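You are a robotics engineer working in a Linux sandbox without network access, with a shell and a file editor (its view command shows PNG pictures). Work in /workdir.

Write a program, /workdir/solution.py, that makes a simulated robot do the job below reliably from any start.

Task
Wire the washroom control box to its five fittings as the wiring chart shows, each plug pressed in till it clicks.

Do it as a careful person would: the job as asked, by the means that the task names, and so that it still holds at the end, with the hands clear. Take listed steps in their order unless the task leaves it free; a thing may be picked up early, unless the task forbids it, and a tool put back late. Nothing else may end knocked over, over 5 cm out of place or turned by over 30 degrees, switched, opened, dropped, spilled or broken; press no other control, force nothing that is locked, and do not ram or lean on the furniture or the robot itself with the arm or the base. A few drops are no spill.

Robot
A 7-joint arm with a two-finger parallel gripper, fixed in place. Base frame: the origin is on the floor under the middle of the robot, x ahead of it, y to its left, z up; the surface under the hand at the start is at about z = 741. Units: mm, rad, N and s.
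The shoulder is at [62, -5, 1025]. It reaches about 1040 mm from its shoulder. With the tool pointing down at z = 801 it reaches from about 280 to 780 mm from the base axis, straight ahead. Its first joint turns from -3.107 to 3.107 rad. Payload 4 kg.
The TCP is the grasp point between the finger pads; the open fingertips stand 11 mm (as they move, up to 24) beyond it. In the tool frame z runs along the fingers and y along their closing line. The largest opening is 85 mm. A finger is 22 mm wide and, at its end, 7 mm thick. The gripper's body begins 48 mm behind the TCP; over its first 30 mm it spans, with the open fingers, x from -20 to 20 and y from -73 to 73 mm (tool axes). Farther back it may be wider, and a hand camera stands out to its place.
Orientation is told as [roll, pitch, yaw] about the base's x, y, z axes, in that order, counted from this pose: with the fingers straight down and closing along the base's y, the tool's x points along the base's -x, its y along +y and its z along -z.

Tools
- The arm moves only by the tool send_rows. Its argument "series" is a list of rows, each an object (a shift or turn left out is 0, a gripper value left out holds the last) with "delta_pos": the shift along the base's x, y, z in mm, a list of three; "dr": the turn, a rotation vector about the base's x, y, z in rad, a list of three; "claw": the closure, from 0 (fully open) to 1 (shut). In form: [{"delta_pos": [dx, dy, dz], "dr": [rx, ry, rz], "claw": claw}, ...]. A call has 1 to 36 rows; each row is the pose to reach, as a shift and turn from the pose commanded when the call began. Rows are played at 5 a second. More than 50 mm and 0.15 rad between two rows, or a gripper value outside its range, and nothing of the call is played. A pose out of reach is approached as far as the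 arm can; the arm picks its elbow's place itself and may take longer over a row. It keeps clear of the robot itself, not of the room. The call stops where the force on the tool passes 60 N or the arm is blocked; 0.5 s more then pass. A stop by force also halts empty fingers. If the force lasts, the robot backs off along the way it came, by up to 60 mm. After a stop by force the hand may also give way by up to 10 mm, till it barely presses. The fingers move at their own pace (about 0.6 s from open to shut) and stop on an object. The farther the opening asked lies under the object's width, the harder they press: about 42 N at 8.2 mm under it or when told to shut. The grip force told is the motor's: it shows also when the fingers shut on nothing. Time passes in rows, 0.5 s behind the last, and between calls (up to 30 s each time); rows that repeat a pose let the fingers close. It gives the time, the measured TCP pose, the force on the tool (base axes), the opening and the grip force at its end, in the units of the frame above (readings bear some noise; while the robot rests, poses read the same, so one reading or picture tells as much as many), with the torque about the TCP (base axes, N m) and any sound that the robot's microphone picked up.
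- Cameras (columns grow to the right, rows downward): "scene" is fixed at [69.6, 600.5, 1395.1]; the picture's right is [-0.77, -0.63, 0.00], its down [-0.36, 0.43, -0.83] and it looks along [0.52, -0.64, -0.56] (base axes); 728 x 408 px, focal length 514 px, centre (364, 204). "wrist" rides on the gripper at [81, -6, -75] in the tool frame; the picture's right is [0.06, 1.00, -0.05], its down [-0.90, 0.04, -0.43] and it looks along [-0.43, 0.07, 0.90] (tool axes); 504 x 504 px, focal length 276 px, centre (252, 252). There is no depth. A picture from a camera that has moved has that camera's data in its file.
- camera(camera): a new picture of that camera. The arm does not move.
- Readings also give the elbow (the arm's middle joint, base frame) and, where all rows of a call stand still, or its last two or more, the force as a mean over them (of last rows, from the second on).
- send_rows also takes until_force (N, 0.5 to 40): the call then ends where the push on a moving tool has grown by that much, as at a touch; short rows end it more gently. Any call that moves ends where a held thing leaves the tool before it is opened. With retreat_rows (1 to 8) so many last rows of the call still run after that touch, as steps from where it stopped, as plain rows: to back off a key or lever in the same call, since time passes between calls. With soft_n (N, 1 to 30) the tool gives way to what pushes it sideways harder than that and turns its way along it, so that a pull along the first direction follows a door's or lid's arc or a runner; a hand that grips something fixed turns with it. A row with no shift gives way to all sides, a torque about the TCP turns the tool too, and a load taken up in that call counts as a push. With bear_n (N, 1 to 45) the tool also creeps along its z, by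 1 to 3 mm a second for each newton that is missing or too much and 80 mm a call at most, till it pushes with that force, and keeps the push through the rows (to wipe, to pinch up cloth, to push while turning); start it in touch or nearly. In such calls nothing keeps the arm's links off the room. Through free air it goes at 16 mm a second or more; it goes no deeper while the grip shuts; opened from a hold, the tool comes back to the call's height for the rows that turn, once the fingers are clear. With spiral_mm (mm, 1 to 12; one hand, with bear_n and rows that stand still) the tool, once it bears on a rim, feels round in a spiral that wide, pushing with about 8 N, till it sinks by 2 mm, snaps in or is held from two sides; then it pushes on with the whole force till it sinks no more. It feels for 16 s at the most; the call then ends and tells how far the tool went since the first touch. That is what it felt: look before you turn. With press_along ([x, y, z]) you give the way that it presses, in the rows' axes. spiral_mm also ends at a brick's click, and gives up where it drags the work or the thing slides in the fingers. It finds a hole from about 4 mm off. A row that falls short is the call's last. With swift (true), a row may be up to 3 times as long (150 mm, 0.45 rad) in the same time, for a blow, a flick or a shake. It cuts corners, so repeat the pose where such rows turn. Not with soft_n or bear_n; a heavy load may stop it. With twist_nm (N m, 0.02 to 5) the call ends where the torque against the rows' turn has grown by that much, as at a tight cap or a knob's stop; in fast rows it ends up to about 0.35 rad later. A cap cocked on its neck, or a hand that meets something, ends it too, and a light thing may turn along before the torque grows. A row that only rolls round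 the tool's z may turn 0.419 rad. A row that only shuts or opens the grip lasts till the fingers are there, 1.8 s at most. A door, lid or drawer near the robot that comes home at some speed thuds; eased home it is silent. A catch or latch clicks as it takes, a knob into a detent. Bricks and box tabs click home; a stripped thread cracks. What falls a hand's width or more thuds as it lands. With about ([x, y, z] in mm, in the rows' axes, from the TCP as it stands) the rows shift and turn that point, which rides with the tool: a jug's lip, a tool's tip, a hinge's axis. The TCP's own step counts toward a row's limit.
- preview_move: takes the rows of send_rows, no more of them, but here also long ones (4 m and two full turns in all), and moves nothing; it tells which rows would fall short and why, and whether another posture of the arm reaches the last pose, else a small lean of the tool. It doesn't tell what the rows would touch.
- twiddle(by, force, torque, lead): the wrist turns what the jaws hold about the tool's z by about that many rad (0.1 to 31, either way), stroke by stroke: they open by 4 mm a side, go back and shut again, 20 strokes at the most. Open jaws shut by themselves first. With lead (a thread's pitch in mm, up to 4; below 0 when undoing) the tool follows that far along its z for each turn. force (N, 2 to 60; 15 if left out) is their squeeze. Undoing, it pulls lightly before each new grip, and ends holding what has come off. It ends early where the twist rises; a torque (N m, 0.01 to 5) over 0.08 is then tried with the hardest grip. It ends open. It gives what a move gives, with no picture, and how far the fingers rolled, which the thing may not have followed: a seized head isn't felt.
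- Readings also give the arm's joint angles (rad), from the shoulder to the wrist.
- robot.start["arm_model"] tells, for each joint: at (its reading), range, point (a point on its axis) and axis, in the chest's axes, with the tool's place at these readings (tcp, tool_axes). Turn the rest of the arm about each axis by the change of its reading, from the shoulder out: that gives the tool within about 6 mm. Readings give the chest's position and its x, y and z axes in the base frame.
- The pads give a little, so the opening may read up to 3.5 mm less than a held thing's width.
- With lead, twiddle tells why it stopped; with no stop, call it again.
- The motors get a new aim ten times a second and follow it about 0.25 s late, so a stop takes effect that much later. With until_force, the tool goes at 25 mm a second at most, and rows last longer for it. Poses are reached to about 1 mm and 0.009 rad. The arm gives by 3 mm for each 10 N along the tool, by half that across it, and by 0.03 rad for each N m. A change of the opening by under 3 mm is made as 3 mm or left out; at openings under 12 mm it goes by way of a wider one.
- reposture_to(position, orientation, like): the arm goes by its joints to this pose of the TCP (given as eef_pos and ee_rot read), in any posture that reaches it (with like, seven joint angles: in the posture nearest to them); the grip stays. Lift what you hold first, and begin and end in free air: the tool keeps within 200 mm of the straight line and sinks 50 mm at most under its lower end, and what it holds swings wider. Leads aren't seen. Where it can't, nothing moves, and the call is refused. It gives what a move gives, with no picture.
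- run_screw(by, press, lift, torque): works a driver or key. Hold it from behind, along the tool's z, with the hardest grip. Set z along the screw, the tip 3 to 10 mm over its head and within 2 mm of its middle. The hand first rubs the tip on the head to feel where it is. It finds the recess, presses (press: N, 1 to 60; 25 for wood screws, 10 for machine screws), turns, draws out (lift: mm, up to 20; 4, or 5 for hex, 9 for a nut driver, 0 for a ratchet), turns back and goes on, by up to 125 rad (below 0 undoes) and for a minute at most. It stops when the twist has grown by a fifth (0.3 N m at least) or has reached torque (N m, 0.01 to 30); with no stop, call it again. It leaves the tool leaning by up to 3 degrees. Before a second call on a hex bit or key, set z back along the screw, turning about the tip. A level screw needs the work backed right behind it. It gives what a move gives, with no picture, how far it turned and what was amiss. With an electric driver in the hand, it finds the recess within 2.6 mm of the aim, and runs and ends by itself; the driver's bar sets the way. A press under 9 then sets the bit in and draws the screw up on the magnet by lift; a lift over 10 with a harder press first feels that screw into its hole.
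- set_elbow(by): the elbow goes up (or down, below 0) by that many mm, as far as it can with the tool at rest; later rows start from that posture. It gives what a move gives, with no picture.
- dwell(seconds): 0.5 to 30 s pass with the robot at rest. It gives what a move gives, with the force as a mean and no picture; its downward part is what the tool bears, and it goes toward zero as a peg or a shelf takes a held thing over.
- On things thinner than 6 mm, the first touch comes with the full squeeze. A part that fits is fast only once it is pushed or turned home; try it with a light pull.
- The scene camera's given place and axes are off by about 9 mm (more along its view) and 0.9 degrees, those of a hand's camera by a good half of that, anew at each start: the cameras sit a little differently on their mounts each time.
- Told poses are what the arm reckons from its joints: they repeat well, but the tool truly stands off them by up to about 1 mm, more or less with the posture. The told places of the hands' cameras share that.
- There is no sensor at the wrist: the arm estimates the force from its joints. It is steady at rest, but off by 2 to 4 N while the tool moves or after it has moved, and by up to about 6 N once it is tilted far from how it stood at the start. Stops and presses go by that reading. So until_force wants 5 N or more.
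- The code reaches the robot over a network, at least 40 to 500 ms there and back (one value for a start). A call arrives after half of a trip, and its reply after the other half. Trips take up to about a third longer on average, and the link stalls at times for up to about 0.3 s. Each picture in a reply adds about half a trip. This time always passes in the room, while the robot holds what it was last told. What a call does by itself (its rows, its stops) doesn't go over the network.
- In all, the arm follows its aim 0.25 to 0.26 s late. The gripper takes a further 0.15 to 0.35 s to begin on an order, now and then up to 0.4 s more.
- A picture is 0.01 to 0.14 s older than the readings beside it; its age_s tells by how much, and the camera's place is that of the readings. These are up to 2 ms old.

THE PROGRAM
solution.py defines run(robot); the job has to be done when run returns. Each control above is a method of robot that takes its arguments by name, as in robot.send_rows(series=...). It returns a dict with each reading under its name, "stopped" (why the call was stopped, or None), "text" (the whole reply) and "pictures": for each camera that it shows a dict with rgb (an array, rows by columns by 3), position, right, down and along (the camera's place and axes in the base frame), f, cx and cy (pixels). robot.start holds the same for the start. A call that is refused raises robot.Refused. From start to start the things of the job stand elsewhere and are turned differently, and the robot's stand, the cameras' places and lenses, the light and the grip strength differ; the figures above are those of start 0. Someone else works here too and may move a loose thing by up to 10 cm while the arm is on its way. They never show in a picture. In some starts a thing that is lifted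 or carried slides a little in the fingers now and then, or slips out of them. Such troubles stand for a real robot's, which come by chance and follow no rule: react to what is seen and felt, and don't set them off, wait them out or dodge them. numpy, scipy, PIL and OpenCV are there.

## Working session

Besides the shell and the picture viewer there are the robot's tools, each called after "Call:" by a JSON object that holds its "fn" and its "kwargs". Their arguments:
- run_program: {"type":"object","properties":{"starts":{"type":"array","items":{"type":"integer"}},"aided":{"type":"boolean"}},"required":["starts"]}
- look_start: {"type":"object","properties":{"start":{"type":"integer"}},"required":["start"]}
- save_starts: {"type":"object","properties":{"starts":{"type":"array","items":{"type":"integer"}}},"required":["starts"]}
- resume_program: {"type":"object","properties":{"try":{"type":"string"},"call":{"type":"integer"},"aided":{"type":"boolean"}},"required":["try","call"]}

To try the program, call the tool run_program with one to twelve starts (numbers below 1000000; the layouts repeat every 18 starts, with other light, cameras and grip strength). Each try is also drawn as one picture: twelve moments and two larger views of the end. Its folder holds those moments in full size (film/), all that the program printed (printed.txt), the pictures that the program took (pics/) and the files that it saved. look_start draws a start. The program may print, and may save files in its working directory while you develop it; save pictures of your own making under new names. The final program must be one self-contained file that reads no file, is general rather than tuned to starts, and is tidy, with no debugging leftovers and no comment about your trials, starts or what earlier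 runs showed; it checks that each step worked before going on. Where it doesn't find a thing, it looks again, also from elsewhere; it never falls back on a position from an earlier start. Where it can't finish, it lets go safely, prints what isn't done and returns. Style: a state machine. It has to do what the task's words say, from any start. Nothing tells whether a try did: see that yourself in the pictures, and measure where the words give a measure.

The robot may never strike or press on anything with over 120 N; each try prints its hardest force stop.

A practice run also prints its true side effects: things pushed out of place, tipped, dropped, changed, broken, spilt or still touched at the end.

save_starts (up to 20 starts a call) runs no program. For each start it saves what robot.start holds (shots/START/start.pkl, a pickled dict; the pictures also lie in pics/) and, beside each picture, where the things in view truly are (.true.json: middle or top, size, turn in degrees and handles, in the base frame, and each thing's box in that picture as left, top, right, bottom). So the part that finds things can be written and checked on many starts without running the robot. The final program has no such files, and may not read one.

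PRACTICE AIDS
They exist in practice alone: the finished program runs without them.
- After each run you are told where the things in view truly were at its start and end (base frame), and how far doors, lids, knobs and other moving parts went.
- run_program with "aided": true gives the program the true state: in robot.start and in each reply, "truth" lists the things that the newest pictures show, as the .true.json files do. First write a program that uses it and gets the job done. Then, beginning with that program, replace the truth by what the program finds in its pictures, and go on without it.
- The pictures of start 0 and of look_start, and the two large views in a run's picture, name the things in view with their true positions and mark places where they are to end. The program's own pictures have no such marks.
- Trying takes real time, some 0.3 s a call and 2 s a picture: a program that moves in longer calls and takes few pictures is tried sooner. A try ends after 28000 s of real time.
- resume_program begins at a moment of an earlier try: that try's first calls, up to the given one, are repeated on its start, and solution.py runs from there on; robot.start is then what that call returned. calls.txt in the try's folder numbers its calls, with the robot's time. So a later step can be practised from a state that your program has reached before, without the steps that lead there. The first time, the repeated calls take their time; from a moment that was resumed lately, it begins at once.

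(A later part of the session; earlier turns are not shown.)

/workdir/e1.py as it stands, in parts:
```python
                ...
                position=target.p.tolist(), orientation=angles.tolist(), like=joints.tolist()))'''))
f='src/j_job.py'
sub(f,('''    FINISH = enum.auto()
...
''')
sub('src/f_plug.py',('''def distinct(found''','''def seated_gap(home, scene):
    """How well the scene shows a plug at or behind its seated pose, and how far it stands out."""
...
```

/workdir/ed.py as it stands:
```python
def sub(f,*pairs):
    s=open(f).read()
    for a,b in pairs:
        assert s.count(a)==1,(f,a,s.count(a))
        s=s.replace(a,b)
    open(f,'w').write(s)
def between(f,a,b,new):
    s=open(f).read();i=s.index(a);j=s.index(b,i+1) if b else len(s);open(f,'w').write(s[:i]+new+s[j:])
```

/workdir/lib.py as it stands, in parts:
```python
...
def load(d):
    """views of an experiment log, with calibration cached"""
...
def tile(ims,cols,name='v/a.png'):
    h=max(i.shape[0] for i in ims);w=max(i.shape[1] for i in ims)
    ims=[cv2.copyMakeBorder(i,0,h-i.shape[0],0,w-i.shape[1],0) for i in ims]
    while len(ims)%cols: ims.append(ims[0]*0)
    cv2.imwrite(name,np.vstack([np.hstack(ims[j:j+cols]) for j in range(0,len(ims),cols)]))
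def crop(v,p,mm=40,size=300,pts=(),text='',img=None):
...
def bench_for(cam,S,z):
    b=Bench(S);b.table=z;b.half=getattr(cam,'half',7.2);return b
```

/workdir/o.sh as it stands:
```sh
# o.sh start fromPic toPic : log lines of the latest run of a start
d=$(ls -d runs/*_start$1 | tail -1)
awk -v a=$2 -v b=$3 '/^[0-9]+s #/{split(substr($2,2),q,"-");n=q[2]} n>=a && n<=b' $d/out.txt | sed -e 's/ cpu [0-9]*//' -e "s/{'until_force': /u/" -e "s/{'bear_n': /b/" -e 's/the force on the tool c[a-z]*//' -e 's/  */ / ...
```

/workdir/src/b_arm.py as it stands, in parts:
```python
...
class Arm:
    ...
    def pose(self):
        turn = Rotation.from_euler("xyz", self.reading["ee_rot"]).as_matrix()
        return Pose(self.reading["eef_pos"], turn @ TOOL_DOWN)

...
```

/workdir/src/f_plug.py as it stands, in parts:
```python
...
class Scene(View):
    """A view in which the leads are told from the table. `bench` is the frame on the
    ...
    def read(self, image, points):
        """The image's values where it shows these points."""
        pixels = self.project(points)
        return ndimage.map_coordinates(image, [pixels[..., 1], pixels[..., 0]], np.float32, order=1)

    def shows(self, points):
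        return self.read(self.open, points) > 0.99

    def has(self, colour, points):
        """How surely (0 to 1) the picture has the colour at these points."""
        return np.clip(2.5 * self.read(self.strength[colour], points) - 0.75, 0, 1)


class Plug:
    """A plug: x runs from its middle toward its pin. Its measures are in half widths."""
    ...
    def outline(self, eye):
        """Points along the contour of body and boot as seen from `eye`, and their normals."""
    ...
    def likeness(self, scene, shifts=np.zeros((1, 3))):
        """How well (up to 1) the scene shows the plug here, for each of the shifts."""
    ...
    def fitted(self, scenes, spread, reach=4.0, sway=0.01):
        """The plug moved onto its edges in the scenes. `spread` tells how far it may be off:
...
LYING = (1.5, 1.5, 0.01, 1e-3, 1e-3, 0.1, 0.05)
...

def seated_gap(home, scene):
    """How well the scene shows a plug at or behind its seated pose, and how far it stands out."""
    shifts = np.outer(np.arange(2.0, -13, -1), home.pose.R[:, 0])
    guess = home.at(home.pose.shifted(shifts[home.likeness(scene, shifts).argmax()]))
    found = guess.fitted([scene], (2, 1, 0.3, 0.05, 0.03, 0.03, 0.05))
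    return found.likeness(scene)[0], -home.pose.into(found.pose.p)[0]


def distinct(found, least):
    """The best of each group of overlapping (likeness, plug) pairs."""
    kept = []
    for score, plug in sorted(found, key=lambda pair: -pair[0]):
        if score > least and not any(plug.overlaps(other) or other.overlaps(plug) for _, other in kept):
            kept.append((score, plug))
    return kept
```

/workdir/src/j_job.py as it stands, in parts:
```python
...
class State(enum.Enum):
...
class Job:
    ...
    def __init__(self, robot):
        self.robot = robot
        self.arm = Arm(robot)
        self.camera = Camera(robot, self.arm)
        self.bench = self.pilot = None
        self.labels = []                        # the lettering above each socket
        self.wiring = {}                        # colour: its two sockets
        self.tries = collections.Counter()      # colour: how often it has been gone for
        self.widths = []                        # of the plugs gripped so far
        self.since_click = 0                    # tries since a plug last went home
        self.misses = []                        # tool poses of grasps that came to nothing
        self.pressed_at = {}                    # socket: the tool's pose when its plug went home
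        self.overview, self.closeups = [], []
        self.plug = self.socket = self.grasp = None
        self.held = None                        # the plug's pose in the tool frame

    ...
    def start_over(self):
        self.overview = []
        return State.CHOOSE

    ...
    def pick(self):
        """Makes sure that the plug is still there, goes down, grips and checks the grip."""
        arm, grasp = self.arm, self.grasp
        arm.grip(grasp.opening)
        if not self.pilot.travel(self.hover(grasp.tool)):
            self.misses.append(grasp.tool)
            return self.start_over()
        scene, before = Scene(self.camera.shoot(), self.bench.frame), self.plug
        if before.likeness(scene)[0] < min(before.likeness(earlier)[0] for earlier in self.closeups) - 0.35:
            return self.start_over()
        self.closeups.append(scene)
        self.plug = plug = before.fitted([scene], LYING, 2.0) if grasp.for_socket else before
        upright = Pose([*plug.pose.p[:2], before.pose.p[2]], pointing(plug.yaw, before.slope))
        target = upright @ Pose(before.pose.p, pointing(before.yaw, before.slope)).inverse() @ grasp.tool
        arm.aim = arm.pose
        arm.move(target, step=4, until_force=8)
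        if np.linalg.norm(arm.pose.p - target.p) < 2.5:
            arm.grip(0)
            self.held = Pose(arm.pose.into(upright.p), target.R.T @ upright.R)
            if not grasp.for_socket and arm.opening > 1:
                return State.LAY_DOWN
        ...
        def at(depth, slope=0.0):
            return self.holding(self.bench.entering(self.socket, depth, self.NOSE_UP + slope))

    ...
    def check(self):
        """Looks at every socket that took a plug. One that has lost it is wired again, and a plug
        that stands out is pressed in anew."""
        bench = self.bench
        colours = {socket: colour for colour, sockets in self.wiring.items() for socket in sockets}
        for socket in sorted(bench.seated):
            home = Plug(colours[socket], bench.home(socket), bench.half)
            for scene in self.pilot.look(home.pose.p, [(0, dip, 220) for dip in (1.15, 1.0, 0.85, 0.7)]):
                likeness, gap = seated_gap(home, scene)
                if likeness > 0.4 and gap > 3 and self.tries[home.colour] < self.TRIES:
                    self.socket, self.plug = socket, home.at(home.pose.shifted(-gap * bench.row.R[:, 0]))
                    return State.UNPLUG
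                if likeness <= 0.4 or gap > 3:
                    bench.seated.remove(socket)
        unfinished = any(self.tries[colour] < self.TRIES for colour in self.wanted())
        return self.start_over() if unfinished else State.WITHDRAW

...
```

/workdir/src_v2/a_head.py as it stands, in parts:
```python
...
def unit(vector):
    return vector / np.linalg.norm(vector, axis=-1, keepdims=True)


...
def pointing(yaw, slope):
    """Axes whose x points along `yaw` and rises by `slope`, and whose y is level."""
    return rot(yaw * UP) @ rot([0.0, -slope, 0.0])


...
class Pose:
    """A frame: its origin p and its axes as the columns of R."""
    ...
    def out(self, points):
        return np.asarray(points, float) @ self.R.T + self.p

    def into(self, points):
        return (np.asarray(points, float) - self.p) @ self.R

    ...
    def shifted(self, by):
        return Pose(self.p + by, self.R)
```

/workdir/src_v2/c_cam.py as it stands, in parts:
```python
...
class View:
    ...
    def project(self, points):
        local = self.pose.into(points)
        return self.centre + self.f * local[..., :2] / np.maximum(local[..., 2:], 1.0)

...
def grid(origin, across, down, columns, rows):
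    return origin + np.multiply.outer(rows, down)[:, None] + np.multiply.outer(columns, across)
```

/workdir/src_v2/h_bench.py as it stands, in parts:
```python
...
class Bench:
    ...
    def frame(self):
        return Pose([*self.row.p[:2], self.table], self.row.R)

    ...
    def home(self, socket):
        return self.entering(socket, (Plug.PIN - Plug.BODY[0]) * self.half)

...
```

View /workdir/v/a.png

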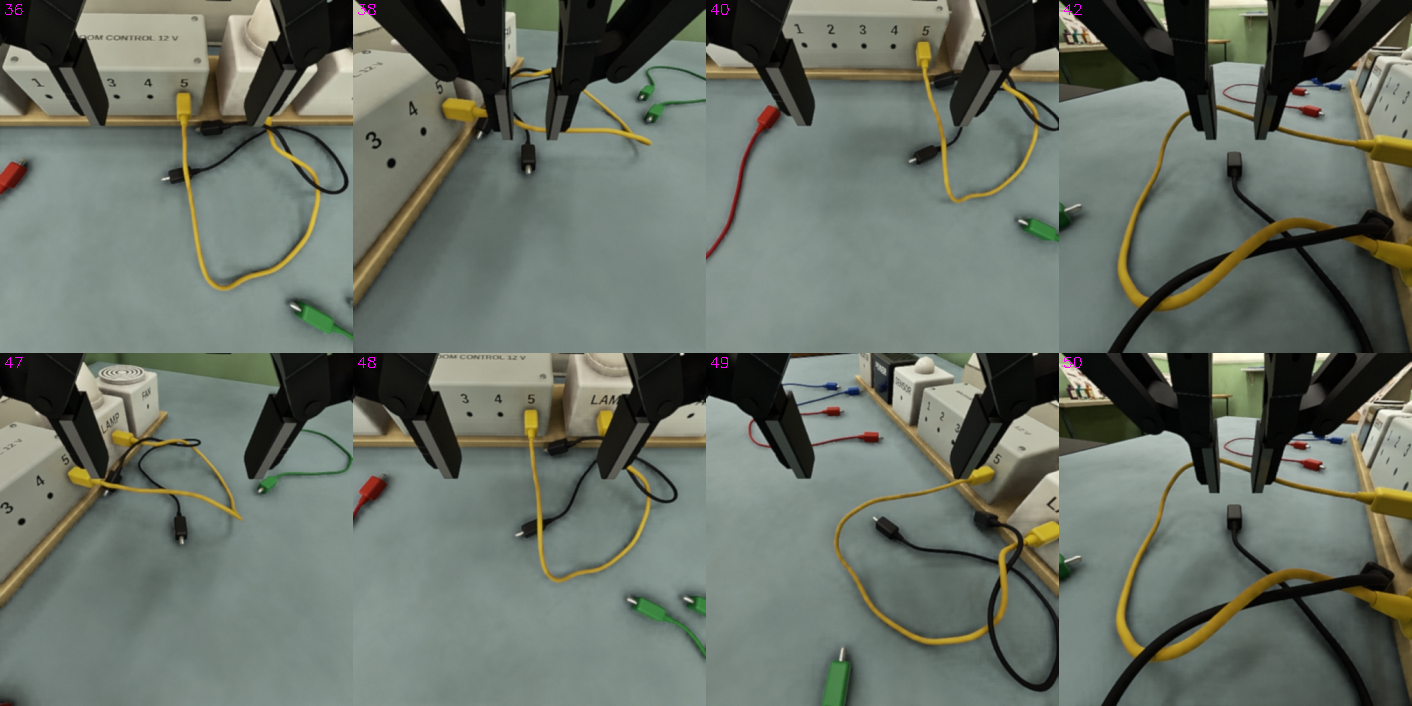

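```bash
cd /workdir && cat > t1.py <<'E'
from lib import *
cam,V,S,z=load('runs/019_start56');b=bench_for(cam,S,z)
p=Plug('black',Pose(b.frame.out([-124.1,-106.7,7.8]),pointing(np.radians(112),-0.04)),b.half)
ims=[]
for i in (39,40,41,42,50,168):
    sc=Scene(V[i],b.frame);print(i,p.likeness(sc))
    pts,n=p.outline(sc.pose.p)
    if i>41:
        ims+=[crop(V[i],p.pose.p,40,220,[(pts,(0,255,0))]),crop(V[i],p.pose.p,40,220,img=np.uint8(np.dstack([sc.strength['black']*255]*3)))]
tile(ims,6)
E
python3 t1.py
```

```text
39 [0.87]
40 [0.93]
41 [0.9]
42 [0.26]
50 [0.22]
168 [0.88]
```

View /workdir/v/a.png

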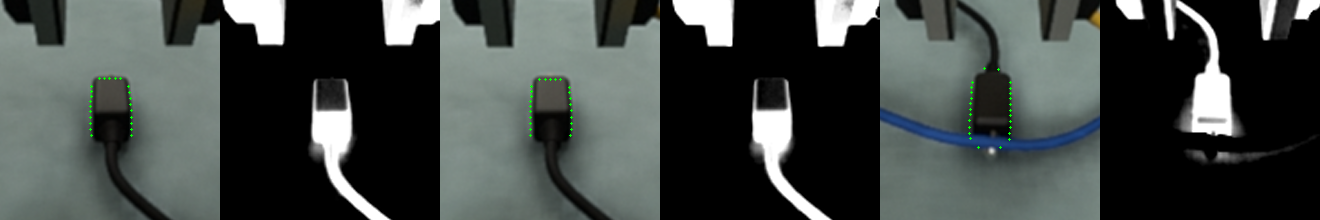

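```bash
cd /workdir && cat > t2.py <<'E'
from lib import *
import multiprocessing as mp
cv2.setNumThreads(1)
_cs=colour_strengths
def colour_strengths(t):
    d=_cs(t);d['tint']=t;return d
import lib;lib.colour_strengths=colour_strengths
def f(d):
    cam,V,S,z=load(d);b=bench_for(cam,S,z);out=[]
    for i,v in enumerate(V):
        if v.tag in('find_sockets','read_chart') or not v.truth: continue
        T=[t for t in v.truth if t['name']=='black plug']
        if not T: continue
        sc=Scene(v,b.frame)
        for t in T:
            c=np.array(t['centre'])+[0,0,b.half]
            P=c+np.array([[0,0,0],[2,0,0],[-2,0,0],[0,2,0],[0,-2,0]])
            if not sc.shows(P).all() or np.linalg.norm(c-v.pose.p)>450 or unit(v.pose.p-c)[2]<.3: continue
            rgb=np.array([np.median(sc.read(sc.strength['tint'][...,k],P)) for k in range(3)])
            out.append((d[5:],i,v.tag,rgb,unit(v.pose.p-c)))
    return out
if __name__=='__main__':
    R=sum(mp.Pool(4).map(f,sorted(glob.glob('runs/01[79]_start*'))),[])
    pickle.dump(R,open('v/sheen.pkl','wb'))
    val=np.array([r[3].max() for r in R]);sat=np.array([1-r[3].min()/r[3].max() for r in R])
    print(len(R),np.histogram(val[sat<.45],np.arange(0,1.3,.1))[0])
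    for tag in('choose','inspect','pick','carry','check'): 
        m=np.array([r[2]==tag for r in R])&(sat<.45);print(tag,m.sum(),np.percentile(val[m],[50,90,99,100]))
    L=[r for r,v,s in zip(R,val,sat) if v>.52 and s<.45]
    for r in L[::max(1,len(L)//25)]: print(*r)
E
nproc; time python3 t2.py
```

```text
2
1547 [  3 216 808 422  52  11   2   4   3   0   0   0]
choose 510 [0.23 0.31 0.37 0.4 ]
inspect 512 [0.3  0.4  0.52 0.6 ]
pick 108 [0.29 0.52 0.83 0.85]
carry 112 [0.28 0.35 0.39 0.46]
check 193 [0.25 0.31 0.37 0.4 ]
017_start26 37 inspect [0.54 0.48 0.45] [ 0.12 -0.71  0.69]
017_start35 32 inspect [0.53 0.5  0.5 ] [-0.16 -0.88  0.45]
019_start30 18 inspect [0.57 0.5  0.49] [-0.15 -0.11  0.98]
019_start30 19 inspect [0.6  0.52 0.54] [-0.17 -0.58  0.8 ]
019_start30 38 inspect [0.55 0.48 0.49] [-0.19 -0.56  0.81]
019_start56 42 pick [0.67 0.6  0.57] [ 0.3  -0.8   0.52]
019_start56 50 pick [0.7  0.62 0.59] [ 0.31 -0.8   0.52]
019_start56 58 pick [0.71 0.63 0.61] [ 0.31 -0.81  0.49]
019_start56 120 pick [0.78 0.69 0.66] [ 0.31 -0.81  0.49]
019_start56 128 pick [0.85 0.75 0.72] [ 0.33 -0.83  0.45]
019_start56 136 pick [0.79 0.71 0.68] [ 0.32 -0.81  0.48]
019_start56 144 pick [0.8  0.71 0.68] [ 0.32 -0.82  0.48]
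019_start56 152 pick [0.8  0.71 0.68] [ 0.32 -0.81  0.48]
019_start56 160 pick [0.83 0.74 0.71] [ 0.32 -0.83  0.46]
019_start56 176 pick [0.6  0.53 0.52] [ 0.28 -0.6   0.75]
019_start56 188 pick [0.53 0.48 0.46] [-0.06 -0.89  0.44]
real	1m21.581s
user	2m14.952s
sys	0m2.731s
```

```bash
cd /workdir && sh o.sh 27 17 22 170; echo ...; sh o.sh 27 107 200 170; cat mo.py; python3 mo.py 019_56 13 22 31; cp v/a.png v/b.png; python3 mo.py 019_27 13 22
```

```text
85s #13-17 feel_table>CHOOSE 747.8 46.6
85s #17-17 choose>INSPECT red->3 [-122.9 168.8 6.9] yaw -24 slope 2.1 roll 5
108s #17-20 inspect>PICK [-122.5 168.2 8.3] yaw -23 slope 0.0 roll 12 | true-est [-0.5 -1.9 -0.8] yaw -24.0 slope 0 GRASP True open 27 at [-1. -0.3 -1.2] lean 0.37 turn 0
124s #20-21 pick>TAKE_UP open 14.4 | true-est [ 2. -1.5 -0.8] yaw -24.0 slope 0
126s #21-21 take_up>LIFT_CLEAR 
 . u9} t 147.1 F [ 0.4 2. -5.1] open 14.4 thud 
147s #21-21 lift_clear>PAY_OUT 
 : landing 0 [-100. 90. 0.] -46.0 455.6469620177228
168s #21-21 pay_out>CARRY 
 : in hand -1.6 [ 0. 1.2 -1.6] 0.89
179s #21-22 carry>INSERT | true-est [ 1.7 -1. -0.3] yaw -2.0 slope 0
 . u7} t 185.6 F [ 0.5 0.4 -3.3] open 14.4  row 9: [ 1.4 0.4 -0.1]
 . b28} t 192.1 F [-0.5 -0.2 -3.6] open 14.4 snap row 3: it sank and bears again, [ 8.9 -0.5 0. ]
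192s #22-22 insert>RELEASE 
 . u15} t 194.0 F [-0.9 0. -4.1] open 14.4  row 6: [ 8.9 -0.4 0. ]
198s #22-22 release>CHOOSE 
...
1136s #106-107 carry>INSERT | true-est [-0.3 -0. 0.3] yaw -2.0 slope 1
 . u7} t 1143.3 F [ 2.3 1.3 -3.6] open 14.4  row 9: [ 3.1 -0.5 -0.2]
 . b28} t 1153.8 F [ 2.2 0.9 -1.9] open 14.4 snap row 3: it sank and bears again, [ 8.1 -0.5 -0.2]
1154s #107-107 insert>RELEASE 
 . u15} t 1155.7 F [ 0.1 1. -1.9] open 14.4  row 6: [ 8.1 -0.4 -0.2]
1160s #107-107 release>CHOOSE 
1160s #107-107 choose>CHECK 
1173s #107-109 check>UNPLUG 
 . {} t 1202.4 F [ 2.1 1.5 -4.3] open 14.4 pop 
1202s #109-113 unplug>CARRY 
 : in hand 0.9 [ 0.3 -0.4 0.8] 0.9
1206s #113-114 carry>INSERT | true-est [ 2.8 -2.6 -1.6] yaw -1.0 slope 4
 . u7} t 1212.2 F [ 1.4 1.3 -1.8] open 14.4  row 7: [-0.9 0.8 -0.1]
 . b28} t 1229.5 F [-4.4 -0.2 -1.7] open 14.4  [2.4 0.1 0.7]
 . u38} t 1233.3 F [-25.2 -1.2 -1.7] open 14.4 snap [7.2 0.6 0.7]
1233s #114-114 insert>RELEASE 
1238s #114-114 release>CHOOSE 
1238s #114-114 choose>CHECK 
1261s #114-124 check>WITHDRAW 
1268s #124-124 withdraw>REPORT 
1268s #124-124 report>DONE 
END [0, 1, 2, 3, 4, 5, 6, 7, 8, 9] {'red': 2, 'black': 3, 'green': 3, 'yellow': 2, 'blue': 2}
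from lib import *
import sys
# mo.py run_start firstPic... : table mosaics of 4-picture surveys
ims=[]
for a in sys.argv[1:]:
    if '_' in a: cam,V,S,z=load('runs/'+a.replace('_','_start'));b=bench_for(cam,S,z);name=a;continue
    sc=[Scene(v,b.frame) for v in V[int(a):int(a)+4]]
    P=b.frame.out(grid(np.array([0,0,3.]),[0,-1,0],[-1,0,0],np.arange(-500,450,1.9),np.arange(-10,370,1.9)))
    k=np.array([np.linalg.norm(P-s.pose.p,axis=2)+9999*~s.shows(P) for s in sc]).argmin(0)
    im=np.zeros(P.shape,np.uint8)
    for i,s in enumerate(sc):
        px=s.project(P).astype('f4');w=cv2.remap(np.ascontiguousarray(s.rgb[...,::-1]),px[...,0],px[...,1],cv2.INTER_CUBIC);im[k==i]=w[k==i]
    cv2.putText(im,name+' #'+a,(3,im.shape[0]-4),0,.4,(255,0,255),1);ims.append(im)
tile(ims,3)
```

View /workdir/v/b.png

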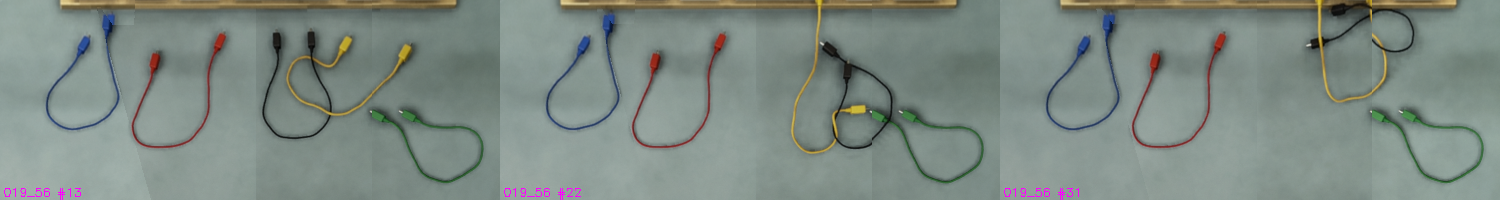

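View /workdir/v/a.png

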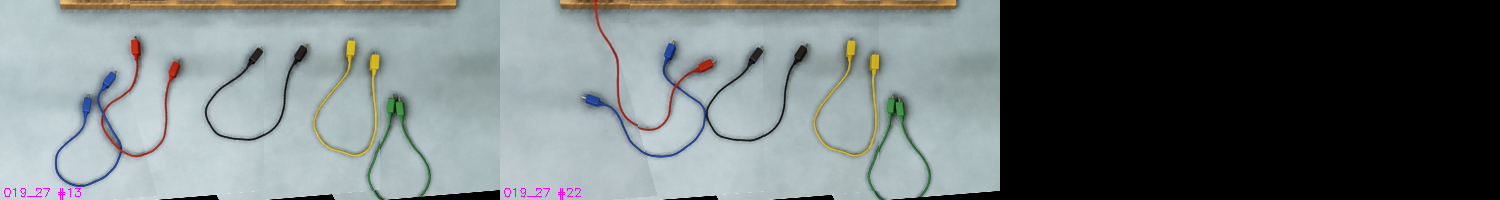

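```bash
cd /workdir && cat > t1.py <<'E'
from lib import *
ims=[]
for d,i in(('019_start27',108),('019_start27',115),('019_start24',-9)):
    cam,V,S,z=load('runs/'+d);b=bench_for(cam,S,z)
    p=Plug('black',b.home(1),b.half)
    sc=Scene(V[i],b.frame);print(i,seated_gap(p,sc),p.likeness(sc,np.outer(np.arange(2,-13,-1),b.row.R[:,0])))
    pts,n=p.outline(sc.pose.p)
    ims+=[crop(V[i],p.pose.p,40,220,[(pts,(0,255,0))]),crop(V[i],p.pose.p,40,220,img=np.uint8(np.dstack([sc.strength['black']*255]*3)))]
tile(ims,6)
E
python3 t1.py
```

```text
108 (np.float32(0.7183927), np.float64(3.9537211040822626)) [0.66 0.69 0.68 0.69 0.69 0.69 0.69 0.64 0.63 0.59 0.55 0.55 0.52 0.51 0.47]
115 (np.float32(0.6763813), np.float64(-5.7081740965291745)) [0.67 0.69 0.69 0.71 0.7  0.7  0.68 0.61 0.58 0.53 0.5  0.49 0.47 0.47 0.46]
-9 (np.float32(0.7817562), np.float64(-4.3957835098867815)) [0.79 0.75 0.77 0.75 0.72 0.64 0.62 0.53 0.51 0.46 0.44 0.41 0.35 0.31 0.25]
```

View /workdir/v/a.png

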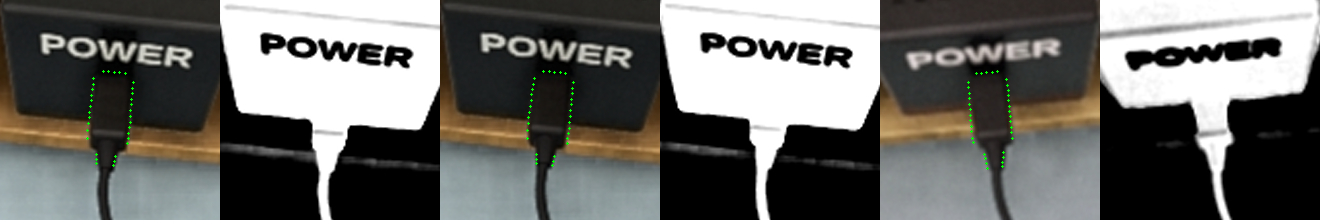

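```bash
cd /workdir && python3 - <<'E'
from ed import *
between('src/f_plug.py','def seated_gap(','def distinct(','''def seated_gap(home, scene):
    """How far a plug stands out from its seated pose, by where the scene shows its body to end."""
    gaps, across = np.arange(0, 12, 0.5), np.arange(-10, 10.1, 0.5)
    rear = home.pose.out(home.half * Plug.BODY * [-1, 0, -0.7])
    points = grid(rear, home.pose.R[:, 1], -home.pose.R[:, 0], across, gaps)
    wide = 0.5 * scene.has(home.colour, points).sum(axis=1) > 1.5 * home.half
    return gaps[-1] if wide.all() else gaps[np.argmin(wide)]


''')
f='src/j_job.py'
sub(f,('''                likeness, gap = seated_gap(home, scene)
                if likeness > 0.4 and gap > 3 and self.tries[home.colour] < self.TRIES:
                    self.socket, self.plug = socket, home.at(home.pose.shifted(-gap * bench.row.R[:, 0]))
                    return State.UNPLUG
                if likeness <= 0.4 or gap > 3:
''','''                gap = seated_gap(home, scene)
                self.socket, self.plug = socket, home.at(home.pose.shifted(-gap * bench.row.R[:, 0]))
                there, out = self.plug.likeness(scene)[0] > 0.35, gap > 3
                if there and out and self.tries[home.colour] < self.TRIES:
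                    return State.UNPLUG
                if out or not there:
'''),
('''        if before.likeness(scene)[0] < min(before.likeness(earlier)[0] for earlier in self.closeups) - 0.35:
            return self.start_over()
        self.closeups.append(scene)
        self.plug = plug = before.fitted([scene], LYING, 2.0) if grasp.for_socket else before
''','''        if before.likeness(scene)[0] > min(before.likeness(earlier)[0] for earlier in self.closeups) - 0.35:
            self.closeups.append(scene)
            self.plug = before.fitted([scene], LYING, 2.0) if grasp.for_socket else before
        elif all(np.linalg.norm(before.pose.p - place) > 4 for place in self.doubts):
            self.doubts.append(before.pose.p)
            return self.start_over()
        plug = self.plug
'''),
('''        self.pressed_at = {} ''','''        self.doubts = []                        # places from which a plug has seemed to be gone
        self.pressed_at = {} '''))
E
cat > t_chk.py <<'E'
from lib import *
import sys
order='red black green red green black blue yellow yellow blue'.split()
for d in sorted(glob.glob(f'runs/{sys.argv[1]}_start*')):
    cam,V,S,z=load(d);b=bench_for(cam,S,z)
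    C=[v for v in V if v.tag=='check'][-10:]
    if len(C)<10: continue
    o=[];L=[]
    for k,v in enumerate(C):
        sc=Scene(v,b.frame);home=Plug(order[k],b.home(k),b.half)
        o.append(seated_gap(home.at(home.pose.shifted(5*b.row.R[:,0])),sc)-5);L.append(home.likeness(sc)[0])
    print(d[9:],np.array(o),min(L))
E
python3 t_chk.py '01[79]'
```

```text
start19 [ 6.5 -0.5 -0.5  0.  -0.5 -5.   0.   1.   1.  -0.5] 0.6948503
start21 [ 0.5  1.  -0.5  0.5  0.   0.5  0.5  1.   1.   0. ] 0.7450757
start23 [ 1.   0.   0.   1.5 -0.5  0.5  1.   1.   0.5  0.5] 0.7529118
start25 [ 0.   0.   0.   0.   1.   0.   0.   0.5  0.5 -0.5] 0.7597557
start26 [1.5 0.5 0.  1.5 0.  1.  1.  2.  1.5 1. ] 0.73232484
start31 [1.  1.5 0.  1.  0.  1.  0.5 1.5 1.  0.5] 0.75505215
start32 [1.  1.  1.  0.5 0.5 1.  1.5 1.5 1.  0. ] 0.7557205
start35 [ 1.5  0.  -0.5  2.   0.   0.5  0.   1.   1.   0.5] 0.70689344
start22 [2.5 0.5 0.  0.5 0.  1.  1.  1.5 2.  0.5] 0.7609589
start24 [ 1.  -0.5 -0.5  0.5  0.   0.5  1.   2.5  2.   0. ] 0.7657792
start27 [ 0.5 -1.5  0.5  1.   0.   0.5  0.5  2.5  1.5  0.5] 0.6911765
start28 [ 0.5 -1.  -1.   0.  -0.5  0.   0.   0.5  0.5 -0.5] 0.7777778
start30 [ 1.5  0.  -0.5  0.5  0.   0.   0.5  2.   1.5  1. ] 0.67809165
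start33 [ 0.5 -0.5  0.   0.5 -0.5  0.5  0.5  1.5  1.   0. ] 0.7702876
start34 [ 0.   2.5 -1.5  0.5 -1.   0.   0.   1.   0.5  0. ] 0.6155091
start54 [ 1.  -0.5  0.   0.5 -0.5  0.   0.   1.   1.   0. ] 0.7202266
start83 [ 6.5  0.  -0.5  0.5  0.   0.5  0.5  1.5  1.   0. ] 0.7
```

```bash
cd /workdir && python3 - <<'E'
from ed import *
between('src/f_plug.py','def seated_gap(','def distinct(','''def seated_gap(home, scene):
    """How far a plug stands out from its seated pose, by where the scene shows its body to end."""
    gaps, across = np.arange(-5, 12, 0.5), np.linspace(-home.half, home.half, 30)
    rear = home.pose.out(home.half * Plug.BODY * [-1, 0, -0.8])
    points = grid(rear, home.pose.R[:, 1], -home.pose.R[:, 0], across, gaps)
    widths = scene.read(scene.strength[home.colour], points).sum(axis=1)
    wide = widths > 0.75 * widths[0]
    return gaps[-1] if wide.all() else max(gaps[np.argmin(wide)], 0.0)


''')
E
sed -i 's/5\*b.row.R\[:,0\])),sc)-5/2*b.row.R[:,0])),sc)-2/' t_chk.py; python3 t_chk.py '01[79]'
```

```text
start19 [ 0.   0.5  0.5  0.   0.5 -2.   1.   0.5  0.5  0.5] 0.6948503
start21 [0.  0.5 0.5 0.5 1.  7.  0.5 0.5 0.5 0.5] 0.7450757
start23 [0.  1.  0.5 1.  0.  8.  1.5 0.5 0.  1. ] 0.7529118
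start25 [-0.5  1.   0.5  0.   1.5  5.   1.5  0.5  0.   0.5] 0.7597557
start26 [0.  4.5 1.5 1.  1.5 9.5 1.5 2.  1.5 1.5] 0.73232484
start31 [ 0.  -2.   0.5  0.5  1.   2.   1.5  1.   1.   1. ] 0.75505215
start32 [0.5 1.  1.5 0.5 1.  3.5 1.5 1.  0.5 1. ] 0.7557205
start35 [1.  0.  0.5 1.5 0.5 5.5 1.5 0.5 0.5 1. ] 0.70689344
start22 [1.5 1.5 0.5 0.5 1.  9.  1.5 1.  1.5 1. ] 0.7609589
start24 [0.  2.5 0.5 0.  0.5 5.5 1.5 1.  1.  0.5] 0.7657792
start27 [-0.5 -1.   0.5  0.5  0.5  4.   1.   1.5  0.5  1. ] 0.6911765
start28 [-1.  -1.  -1.   0.  -0.5  8.5  0.5  0.   0.  -0.5] 0.7777778
start30 [ 0.  -0.5  0.5  0.5  1.   8.   1.   1.5  1.   1. ] 0.67809165
start33 [0.  4.  0.5 0.  0.5 7.5 1.5 0.5 0.  1. ] 0.7702876
start34 [-1.   2.5 -0.5  0.   0.   3.5  0.5  0.5  0.   0.5] 0.6155091
start54 [-0.5  5.   0.5  0.   1.   8.   1.5  1.   0.5  0.5] 0.7202266
start83 [0.  0.  0.5 0.  1.5 6.  1.  1.  1.  0.5] 0.7
```

```bash
cd /workdir && python3 - <<'E'
from ed import *
between('src/f_plug.py','def seated_gap(','def distinct(','''def seated_gap(home, scene):
    """How far a plug stands out from its seated pose, by where the scene shows its body to end."""
    gaps, across = np.arange(-10, 12, 0.5), np.linspace(-home.half, home.half, 30)
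    rear = home.pose.out(home.half * Plug.BODY * [-1, 0, -0.8])
    points = grid(rear, home.pose.R[:, 1], -home.pose.R[:, 0], across, gaps)
    widths = scene.read(scene.strength[home.colour], points).sum(axis=1)
    return min(gaps[(gaps >= 0) & (widths < 0.8 * widths.max())], default=gaps[-1])


''')
E
python3 t_chk.py '01[79]'
```

```text
start19 [ 0.  -2.  -1.5 -1.  -1.   0.  -0.5 -0.5  0.  -1. ] 0.6948503
start21 [-0.5  0.  -1.  -0.5 -1.   0.  -0.5 -0.5  0.  -0.5] 0.7450757
start23 [-0.5  0.  -1.   0.5 -1.   0.   0.  -0.5 -0.5 -0.5] 0.7529118
start25 [-1.  -0.5 -1.  -1.   0.  -0.5 -1.  -0.5 -1.  -1. ] 0.7597557
start26 [-0.5  0.  -1.   0.  -0.5  0.5  0.   0.5  0.   0.5] 0.73232484
start31 [-0.5  1.  -0.5  0.  -0.5  0.5 -0.5  0.  -0.5  0. ] 0.75505215
start32 [ 0.   0.5  0.5 -0.5 -0.5  0.5  0.5  0.  -0.5 -0.5] 0.7557205
start35 [ 0.5 -2.  -1.   1.  -0.5  0.  -0.5 -0.5  0.   0. ] 0.70689344
start22 [ 0.5  0.  -1.  -0.5 -0.5  0.5  0.   0.   0.5 -0.5] 0.7609589
start24 [-1.  -0.5 -1.  -1.  -1.   0.   0.   0.5  0.  -0.5] 0.7657792
start27 [-1.  -2.  -0.5 -0.5 -0.5  0.  -0.5  1.   0.   0. ] 0.6911765
start28 [-1.  -1.5 -2.  -1.5 -2.  -0.5 -1.  -1.5 -1.5 -1.5] 0.7777778
start30 [-0.5 -0.5 -1.  -0.5 -1.   0.  -1.   0.5  0.   0. ] 0.67809165
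start33 [-1.  -0.5 -0.5 -1.  -1.   0.   0.  -0.5 -0.5 -1. ] 0.7702876
start34 [-1.5 -0.5 -2.  -1.  -1.5  0.  -1.  -0.5 -1.  -1. ] 0.6155091
start54 [-1.  -0.5 -1.  -1.  -1.  -0.5 -1.  -0.5 -0.5 -1. ] 0.7202266
start83 [-0.5 -0.5 -1.5 -0.5 -2.   0.   0.  -0.5 -0.5 -0.5] 0.7
```

```bash
cd /workdir && cat src/*.py dev.py > solution.py && python3 -c "import solution"
```

```text
(no output)
```

Call:
{"fn": "run_program", "kwargs": {"starts": [56,74,45,46], "aided": true}}

```text
start 56: the program ran to its end; ended at 1683 s after 617 calls; force stops 0; side effects: none; picture: runs/020_start56/film.png
truly, at the start (base frame, mm): red lead middle [504.0, 288.0, 751.0]; red plug middle [599.0, 320.0, 756.0], turned -107.0 degrees; red plug middle [630.0, 197.0, 756.0], turned -117.0 degrees; green lead middle [410.0, -215.0, 751.0]; green plug middle [479.0, -100.0, 756.0], turned -30.0 degrees; green plug middle [476.0, -158.0, 756.0], turned -31.0 degrees; black lead middle [513.0, 56.0, 751.0]; black plug middle [627.0, 87.0, 756.0], turned -91.0 degrees; black plug middle [626.0, 23.0, 756.0], turned -90.0 degrees; blue lead middle [547.0, 457.0, 751.0]; blue plug middle [635.0, 455.0, 756.0], turned -123.0 degrees; blue plug middle [673.0, 405.0, 756.0], turned -99.0 degrees; yellow lead middle [542.0, -16.0, 752.0]; yellow plug middle [614.0, -40.0, 756.0], turned -123.0 degrees; yellow plug middle [594.0, -156.0, 756.0], turned -123.0 degrees
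truly, at the end (base frame, mm): red lead middle [600.0, 290.0, 767.0]; red plug middle [700.0, 431.0, 795.0], turned -92.0 degrees; red plug middle [687.0, 146.0, 795.0], turned -94.0 degrees; green lead middle [579.0, 184.0, 770.0]; green plug middle [691.0, 232.0, 795.0], turned -92.0 degrees; green plug middle [686.0, 111.0, 795.0], turned -92.0 degrees; black lead middle [599.0, 197.0, 770.0]; black plug middle [684.0, 76.0, 795.0], turned -95.0 degrees; black plug middle [695.0, 330.0, 795.0], turned 88.0 degrees; blue lead middle [575.0, -46.0, 768.0]; blue plug middle [682.0, 41.0, 795.0], turned -92.0 degrees; blue plug middle [673.0, -182.0, 795.0], turned -92.0 degrees; yellow lead middle [577.0, -31.0, 782.0]; yellow plug middle [678.0, -79.0, 795.0], turned 87.0 degrees; yellow plug middle [681.0, 6.0, 795.0], turned -93.0 degrees

start 74: the program ran to its end; ended at 1584 s after 588 calls; force stops 0; side effects: none; picture: runs/020_start74/film.png
truly, at the start (base frame, mm): red lead middle [504.0, 288.0, 751.0]; red plug middle [599.0, 320.0, 756.0], turned -107.0 degrees; red plug middle [630.0, 197.0, 756.0], turned -117.0 degrees; green lead middle [410.0, -215.0, 751.0]; green plug middle [479.0, -100.0, 756.0], turned -30.0 degrees; green plug middle [476.0, -158.0, 756.0], turned -31.0 degrees; black lead middle [513.0, 56.0, 751.0]; black plug middle [627.0, 87.0, 756.0], turned -91.0 degrees; black plug middle [626.0, 23.0, 756.0], turned -90.0 degrees; blue lead middle [547.0, 457.0, 751.0]; blue plug middle [635.0, 455.0, 756.0], turned -123.0 degrees; blue plug middle [673.0, 405.0, 756.0], turned -99.0 degrees; yellow lead middle [542.0, -16.0, 752.0]; yellow plug middle [614.0, -40.0, 756.0], turned -123.0 degrees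; yellow plug middle [594.0, -156.0, 756.0], turned -123.0 degrees
truly, at the end (base frame, mm): red lead middle [602.0, 306.0, 779.0]; red plug middle [687.0, 146.0, 795.0], turned -93.0 degrees; red plug middle [700.0, 430.0, 795.0], turned 88.0 degrees; green lead middle [601.0, 175.0, 770.0]; green plug middle [685.0, 111.0, 795.0], turned -93.0 degrees; green plug middle [691.0, 232.0, 795.0], turned -92.0 degrees; black lead middle [617.0, 176.0, 782.0]; black plug middle [695.0, 331.0, 795.0], turned 88.0 degrees; black plug middle [685.0, 76.0, 795.0], turned 92.0 degrees; blue lead middle [578.0, -85.0, 787.0]; blue plug middle [673.0, -182.0, 795.0], turned 87.0 degrees; blue plug middle [683.0, 41.0, 795.0], turned -92.0 degrees; yellow lead middle [572.0, -1.0, 778.0]; yellow plug middle [681.0, 6.0, 795.0], turned -92.0 degrees; yellow plug middle [678.0, -79.0, 795.0], turned -92.0 degrees

start 45: the program ran to its end; ended at 1160 s after 430 calls; force stops 0; side effects: none; picture: runs/020_start45/film.png
truly, at the start (base frame, mm): red lead middle [524.0, 366.0, 752.0]; red plug middle [652.0, 361.0, 755.0], turned -90.0 degrees; red plug middle [609.0, 291.0, 755.0], turned -114.0 degrees; green lead middle [411.0, -126.0, 751.0]; green plug middle [526.0, -119.0, 755.0], turned -101.0 degrees; green plug middle [519.0, -135.0, 755.0], turned -86.0 degrees; black lead middle [534.0, 155.0, 751.0]; black plug middle [629.0, 138.0, 755.0], turned -130.0 degrees; black plug middle [630.0, 50.0, 755.0], turned -126.0 degrees; blue lead middle [467.0, 458.0, 751.0]; blue plug middle [547.0, 460.0, 755.0], turned -101.0 degrees; blue plug middle [593.0, 417.0, 756.0], turned -128.0 degrees; yellow lead middle [511.0, -35.0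, 751.0]; yellow plug middle [634.0, -44.0, 755.0], turned -97.0 degrees; yellow plug middle [607.0, -87.0, 755.0], turned -95.0 degrees
truly, at the end (base frame, mm): red lead middle [626.0, 292.0, 767.0]; red plug middle [725.0, 438.0, 794.0], turned -92.0 degrees; red plug middle [714.0, 154.0, 795.0], turned -93.0 degrees; green lead middle [620.0, 190.0, 784.0]; green plug middle [712.0, 119.0, 795.0], turned 22.0 degrees; green plug middle [717.0, 239.0, 794.0], turned -92.0 degrees; black lead middle [617.0, 221.0, 766.0]; black plug middle [721.0, 338.0, 794.0], turned -91.0 degrees; black plug middle [711.0, 84.0, 794.0], turned -94.0 degrees; blue lead middle [608.0, -85.0, 781.0]; blue plug middle [701.0, -174.0, 795.0], turned 88.0 degrees; blue plug middle [710.0, 48.0, 794.0], turned -92.0 degrees; yellow lead middle [610.0, -32.0, 772.0]; yellow plug middle [704.0, -71.0, 795.0], turned -92.0 degrees; yellow plug middle [708.0, 13.0, 794.0], turned -92.0 degrees

start 46: the program ran to its end; ended at 1207 s after 437 calls; force stops 0; side effects: none; picture: runs/020_start46/film.png
truly, at the start (base frame, mm): red lead middle [508.0, 174.0, 739.0]; red plug middle [647.0, 214.0, 743.0], turned -93.0 degrees; red plug middle [598.0, 137.0, 743.0], turned -80.0 degrees; green lead middle [506.0, -302.0, 739.0]; green plug middle [635.0, -257.0, 743.0], turned -78.0 degrees; green plug middle [604.0, -325.0, 743.0], turned -81.0 degrees; black lead middle [543.0, -20.0, 739.0]; black plug middle [619.0, -30.0, 748.0], turned -136.0 degrees; black plug middle [668.0, -39.0, 743.0], turned -85.0 degrees; blue lead middle [585.0, 400.0, 739.0]; blue plug middle [722.0, 476.0, 743.0], turned -75.0 degrees; blue plug middle [675.0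, 318.0, 743.0], turned -94.0 degrees; yellow lead middle [445.0, -42.0, 739.0]; yellow plug middle [548.0, -29.0, 744.0], turned -129.0 degrees; yellow plug middle [563.0, -113.0, 743.0], turned -117.0 degrees
truly, at the end (base frame, mm): red lead middle [622.0, 238.0, 754.0]; red plug middle [728.0, 371.0, 784.0], turned -94.0 degrees; red plug middle [707.0, 91.0, 783.0], turned -94.0 degrees; green lead middle [597.0, 103.0, 771.0]; green plug middle [704.0, 54.0, 784.0], turned 86.0 degrees; green plug middle [713.0, 173.0, 783.0], turned -94.0 degrees; black lead middle [613.0, 135.0, 763.0]; black plug middle [701.0, 17.0, 783.0], turned 86.0 degrees; black plug middle [720.0, 271.0, 783.0], turned -94.0 degrees; blue lead middle [585.0, -121.0, 758.0]; blue plug middle [699.0, -20.0, 783.0], turned -94.0 degrees; blue plug middle [682.0, -240.0, 784.0], turned -94.0 degrees; yellow lead middle [600.0, -121.0, 760.0]; yellow plug middle [690.0, -137.0, 783.0], turned -94.0 degrees; yellow plug middle [696.0, -56.0, 784.0], turned -94.0 degrees
```

```bash
cd /workdir && python3 dg.py 020
```

```text
020_start45 1160s  bla5#17:Hsp+s+ gre4#31:LHs+sp?+ yel7#53:Hs+ yel8#62:s+ blu6#71:Hsp+ blu9#80:s+ red3#89:~Hsp+ red0#98:s+ CHECK
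020_start46 1207s  red3#17:Hs+s+ bla5#31:HTHUD^s+Ls+ yel7#53:Hsp+ yel8#62:sp+ gre4#71:Hs+sp+ blu6#89:Hs+ blu9#97:s+ CHECK
020_start56 1683s  yel7#17:Hsp+ yel8#22:LLLsp+ bla5#43:L~Hs+LL~spspspJxPOP?UHs+sp+ blu6#91:Hs+ blu9#100:sp+ red3#109:~Hs+ red0#118:s+ gre4#127:Hs+sp+ CHECK
020_start74 1584s  yel7#17:Hs+ yel8#22:LLLLPOP?UHs+ yel7#47:~spspspJs+ gre4#61:Hsp+s+ blu6#79:Hs+ blu9#88:sp+ red3#97:Hs+ red0#106:sp+ bla5#115:LHs+sp+ CHECK
```

```bash
cd /workdir && cat > mz.py <<'E'
from lib import *
import sys
# mz.py run_start:pic:y ... zoomed mosaics 330mm wide
ims=[]
for a in sys.argv[1:]:
    name,i,y=a.split(':');i=int(i);y=float(y)
    cam,V,S,z=load('runs/'+name.replace('_','_start'));b=bench_for(cam,S,z)
    P=b.frame.out(grid(np.array([0,y,3.]),[0,-1,0],[-1,0,0],np.arange(-170,170,.9),np.arange(20,340,.9)))
    s=min(V[i:i+4],key=lambda v:abs(b.frame.into(v.pose.p)[1]-y))
    px=s.project(P).astype('f4');im=cv2.remap(np.ascontiguousarray(s.rgb[...,::-1]),px[...,0],px[...,1],cv2.INTER_CUBIC)
    cv2.putText(im,a,(3,im.shape[0]-4),0,.4,(255,0,255),1);ims.append(im)
tile(ims,4)
E
python3 mz.py 020_56:13:-130 020_45:13:280 020_46:13:-90 020_46:36:-90; grep -h "choose>INSPECT" runs/020_start{56,74}/out.txt | grep -E "#17-"; grep -h "choose>INSPECT" runs/020_start46/out.txt | grep "#31-"
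```

```text
82s #17-17 cpu 3 choose>INSPECT yellow->7 [ -93.1 -270.    10. ] yaw -33 slope -2.9 roll 2
80s #17-17 cpu 3 choose>INSPECT yellow->7 [ -93.5 -270.5    7.8] yaw -34 slope -1.1 roll 1
288s #31-35 cpu 3 choose>INSPECT black->5 [-42.1 -94.    7.3] yaw 5 slope -0.1 roll -2
```

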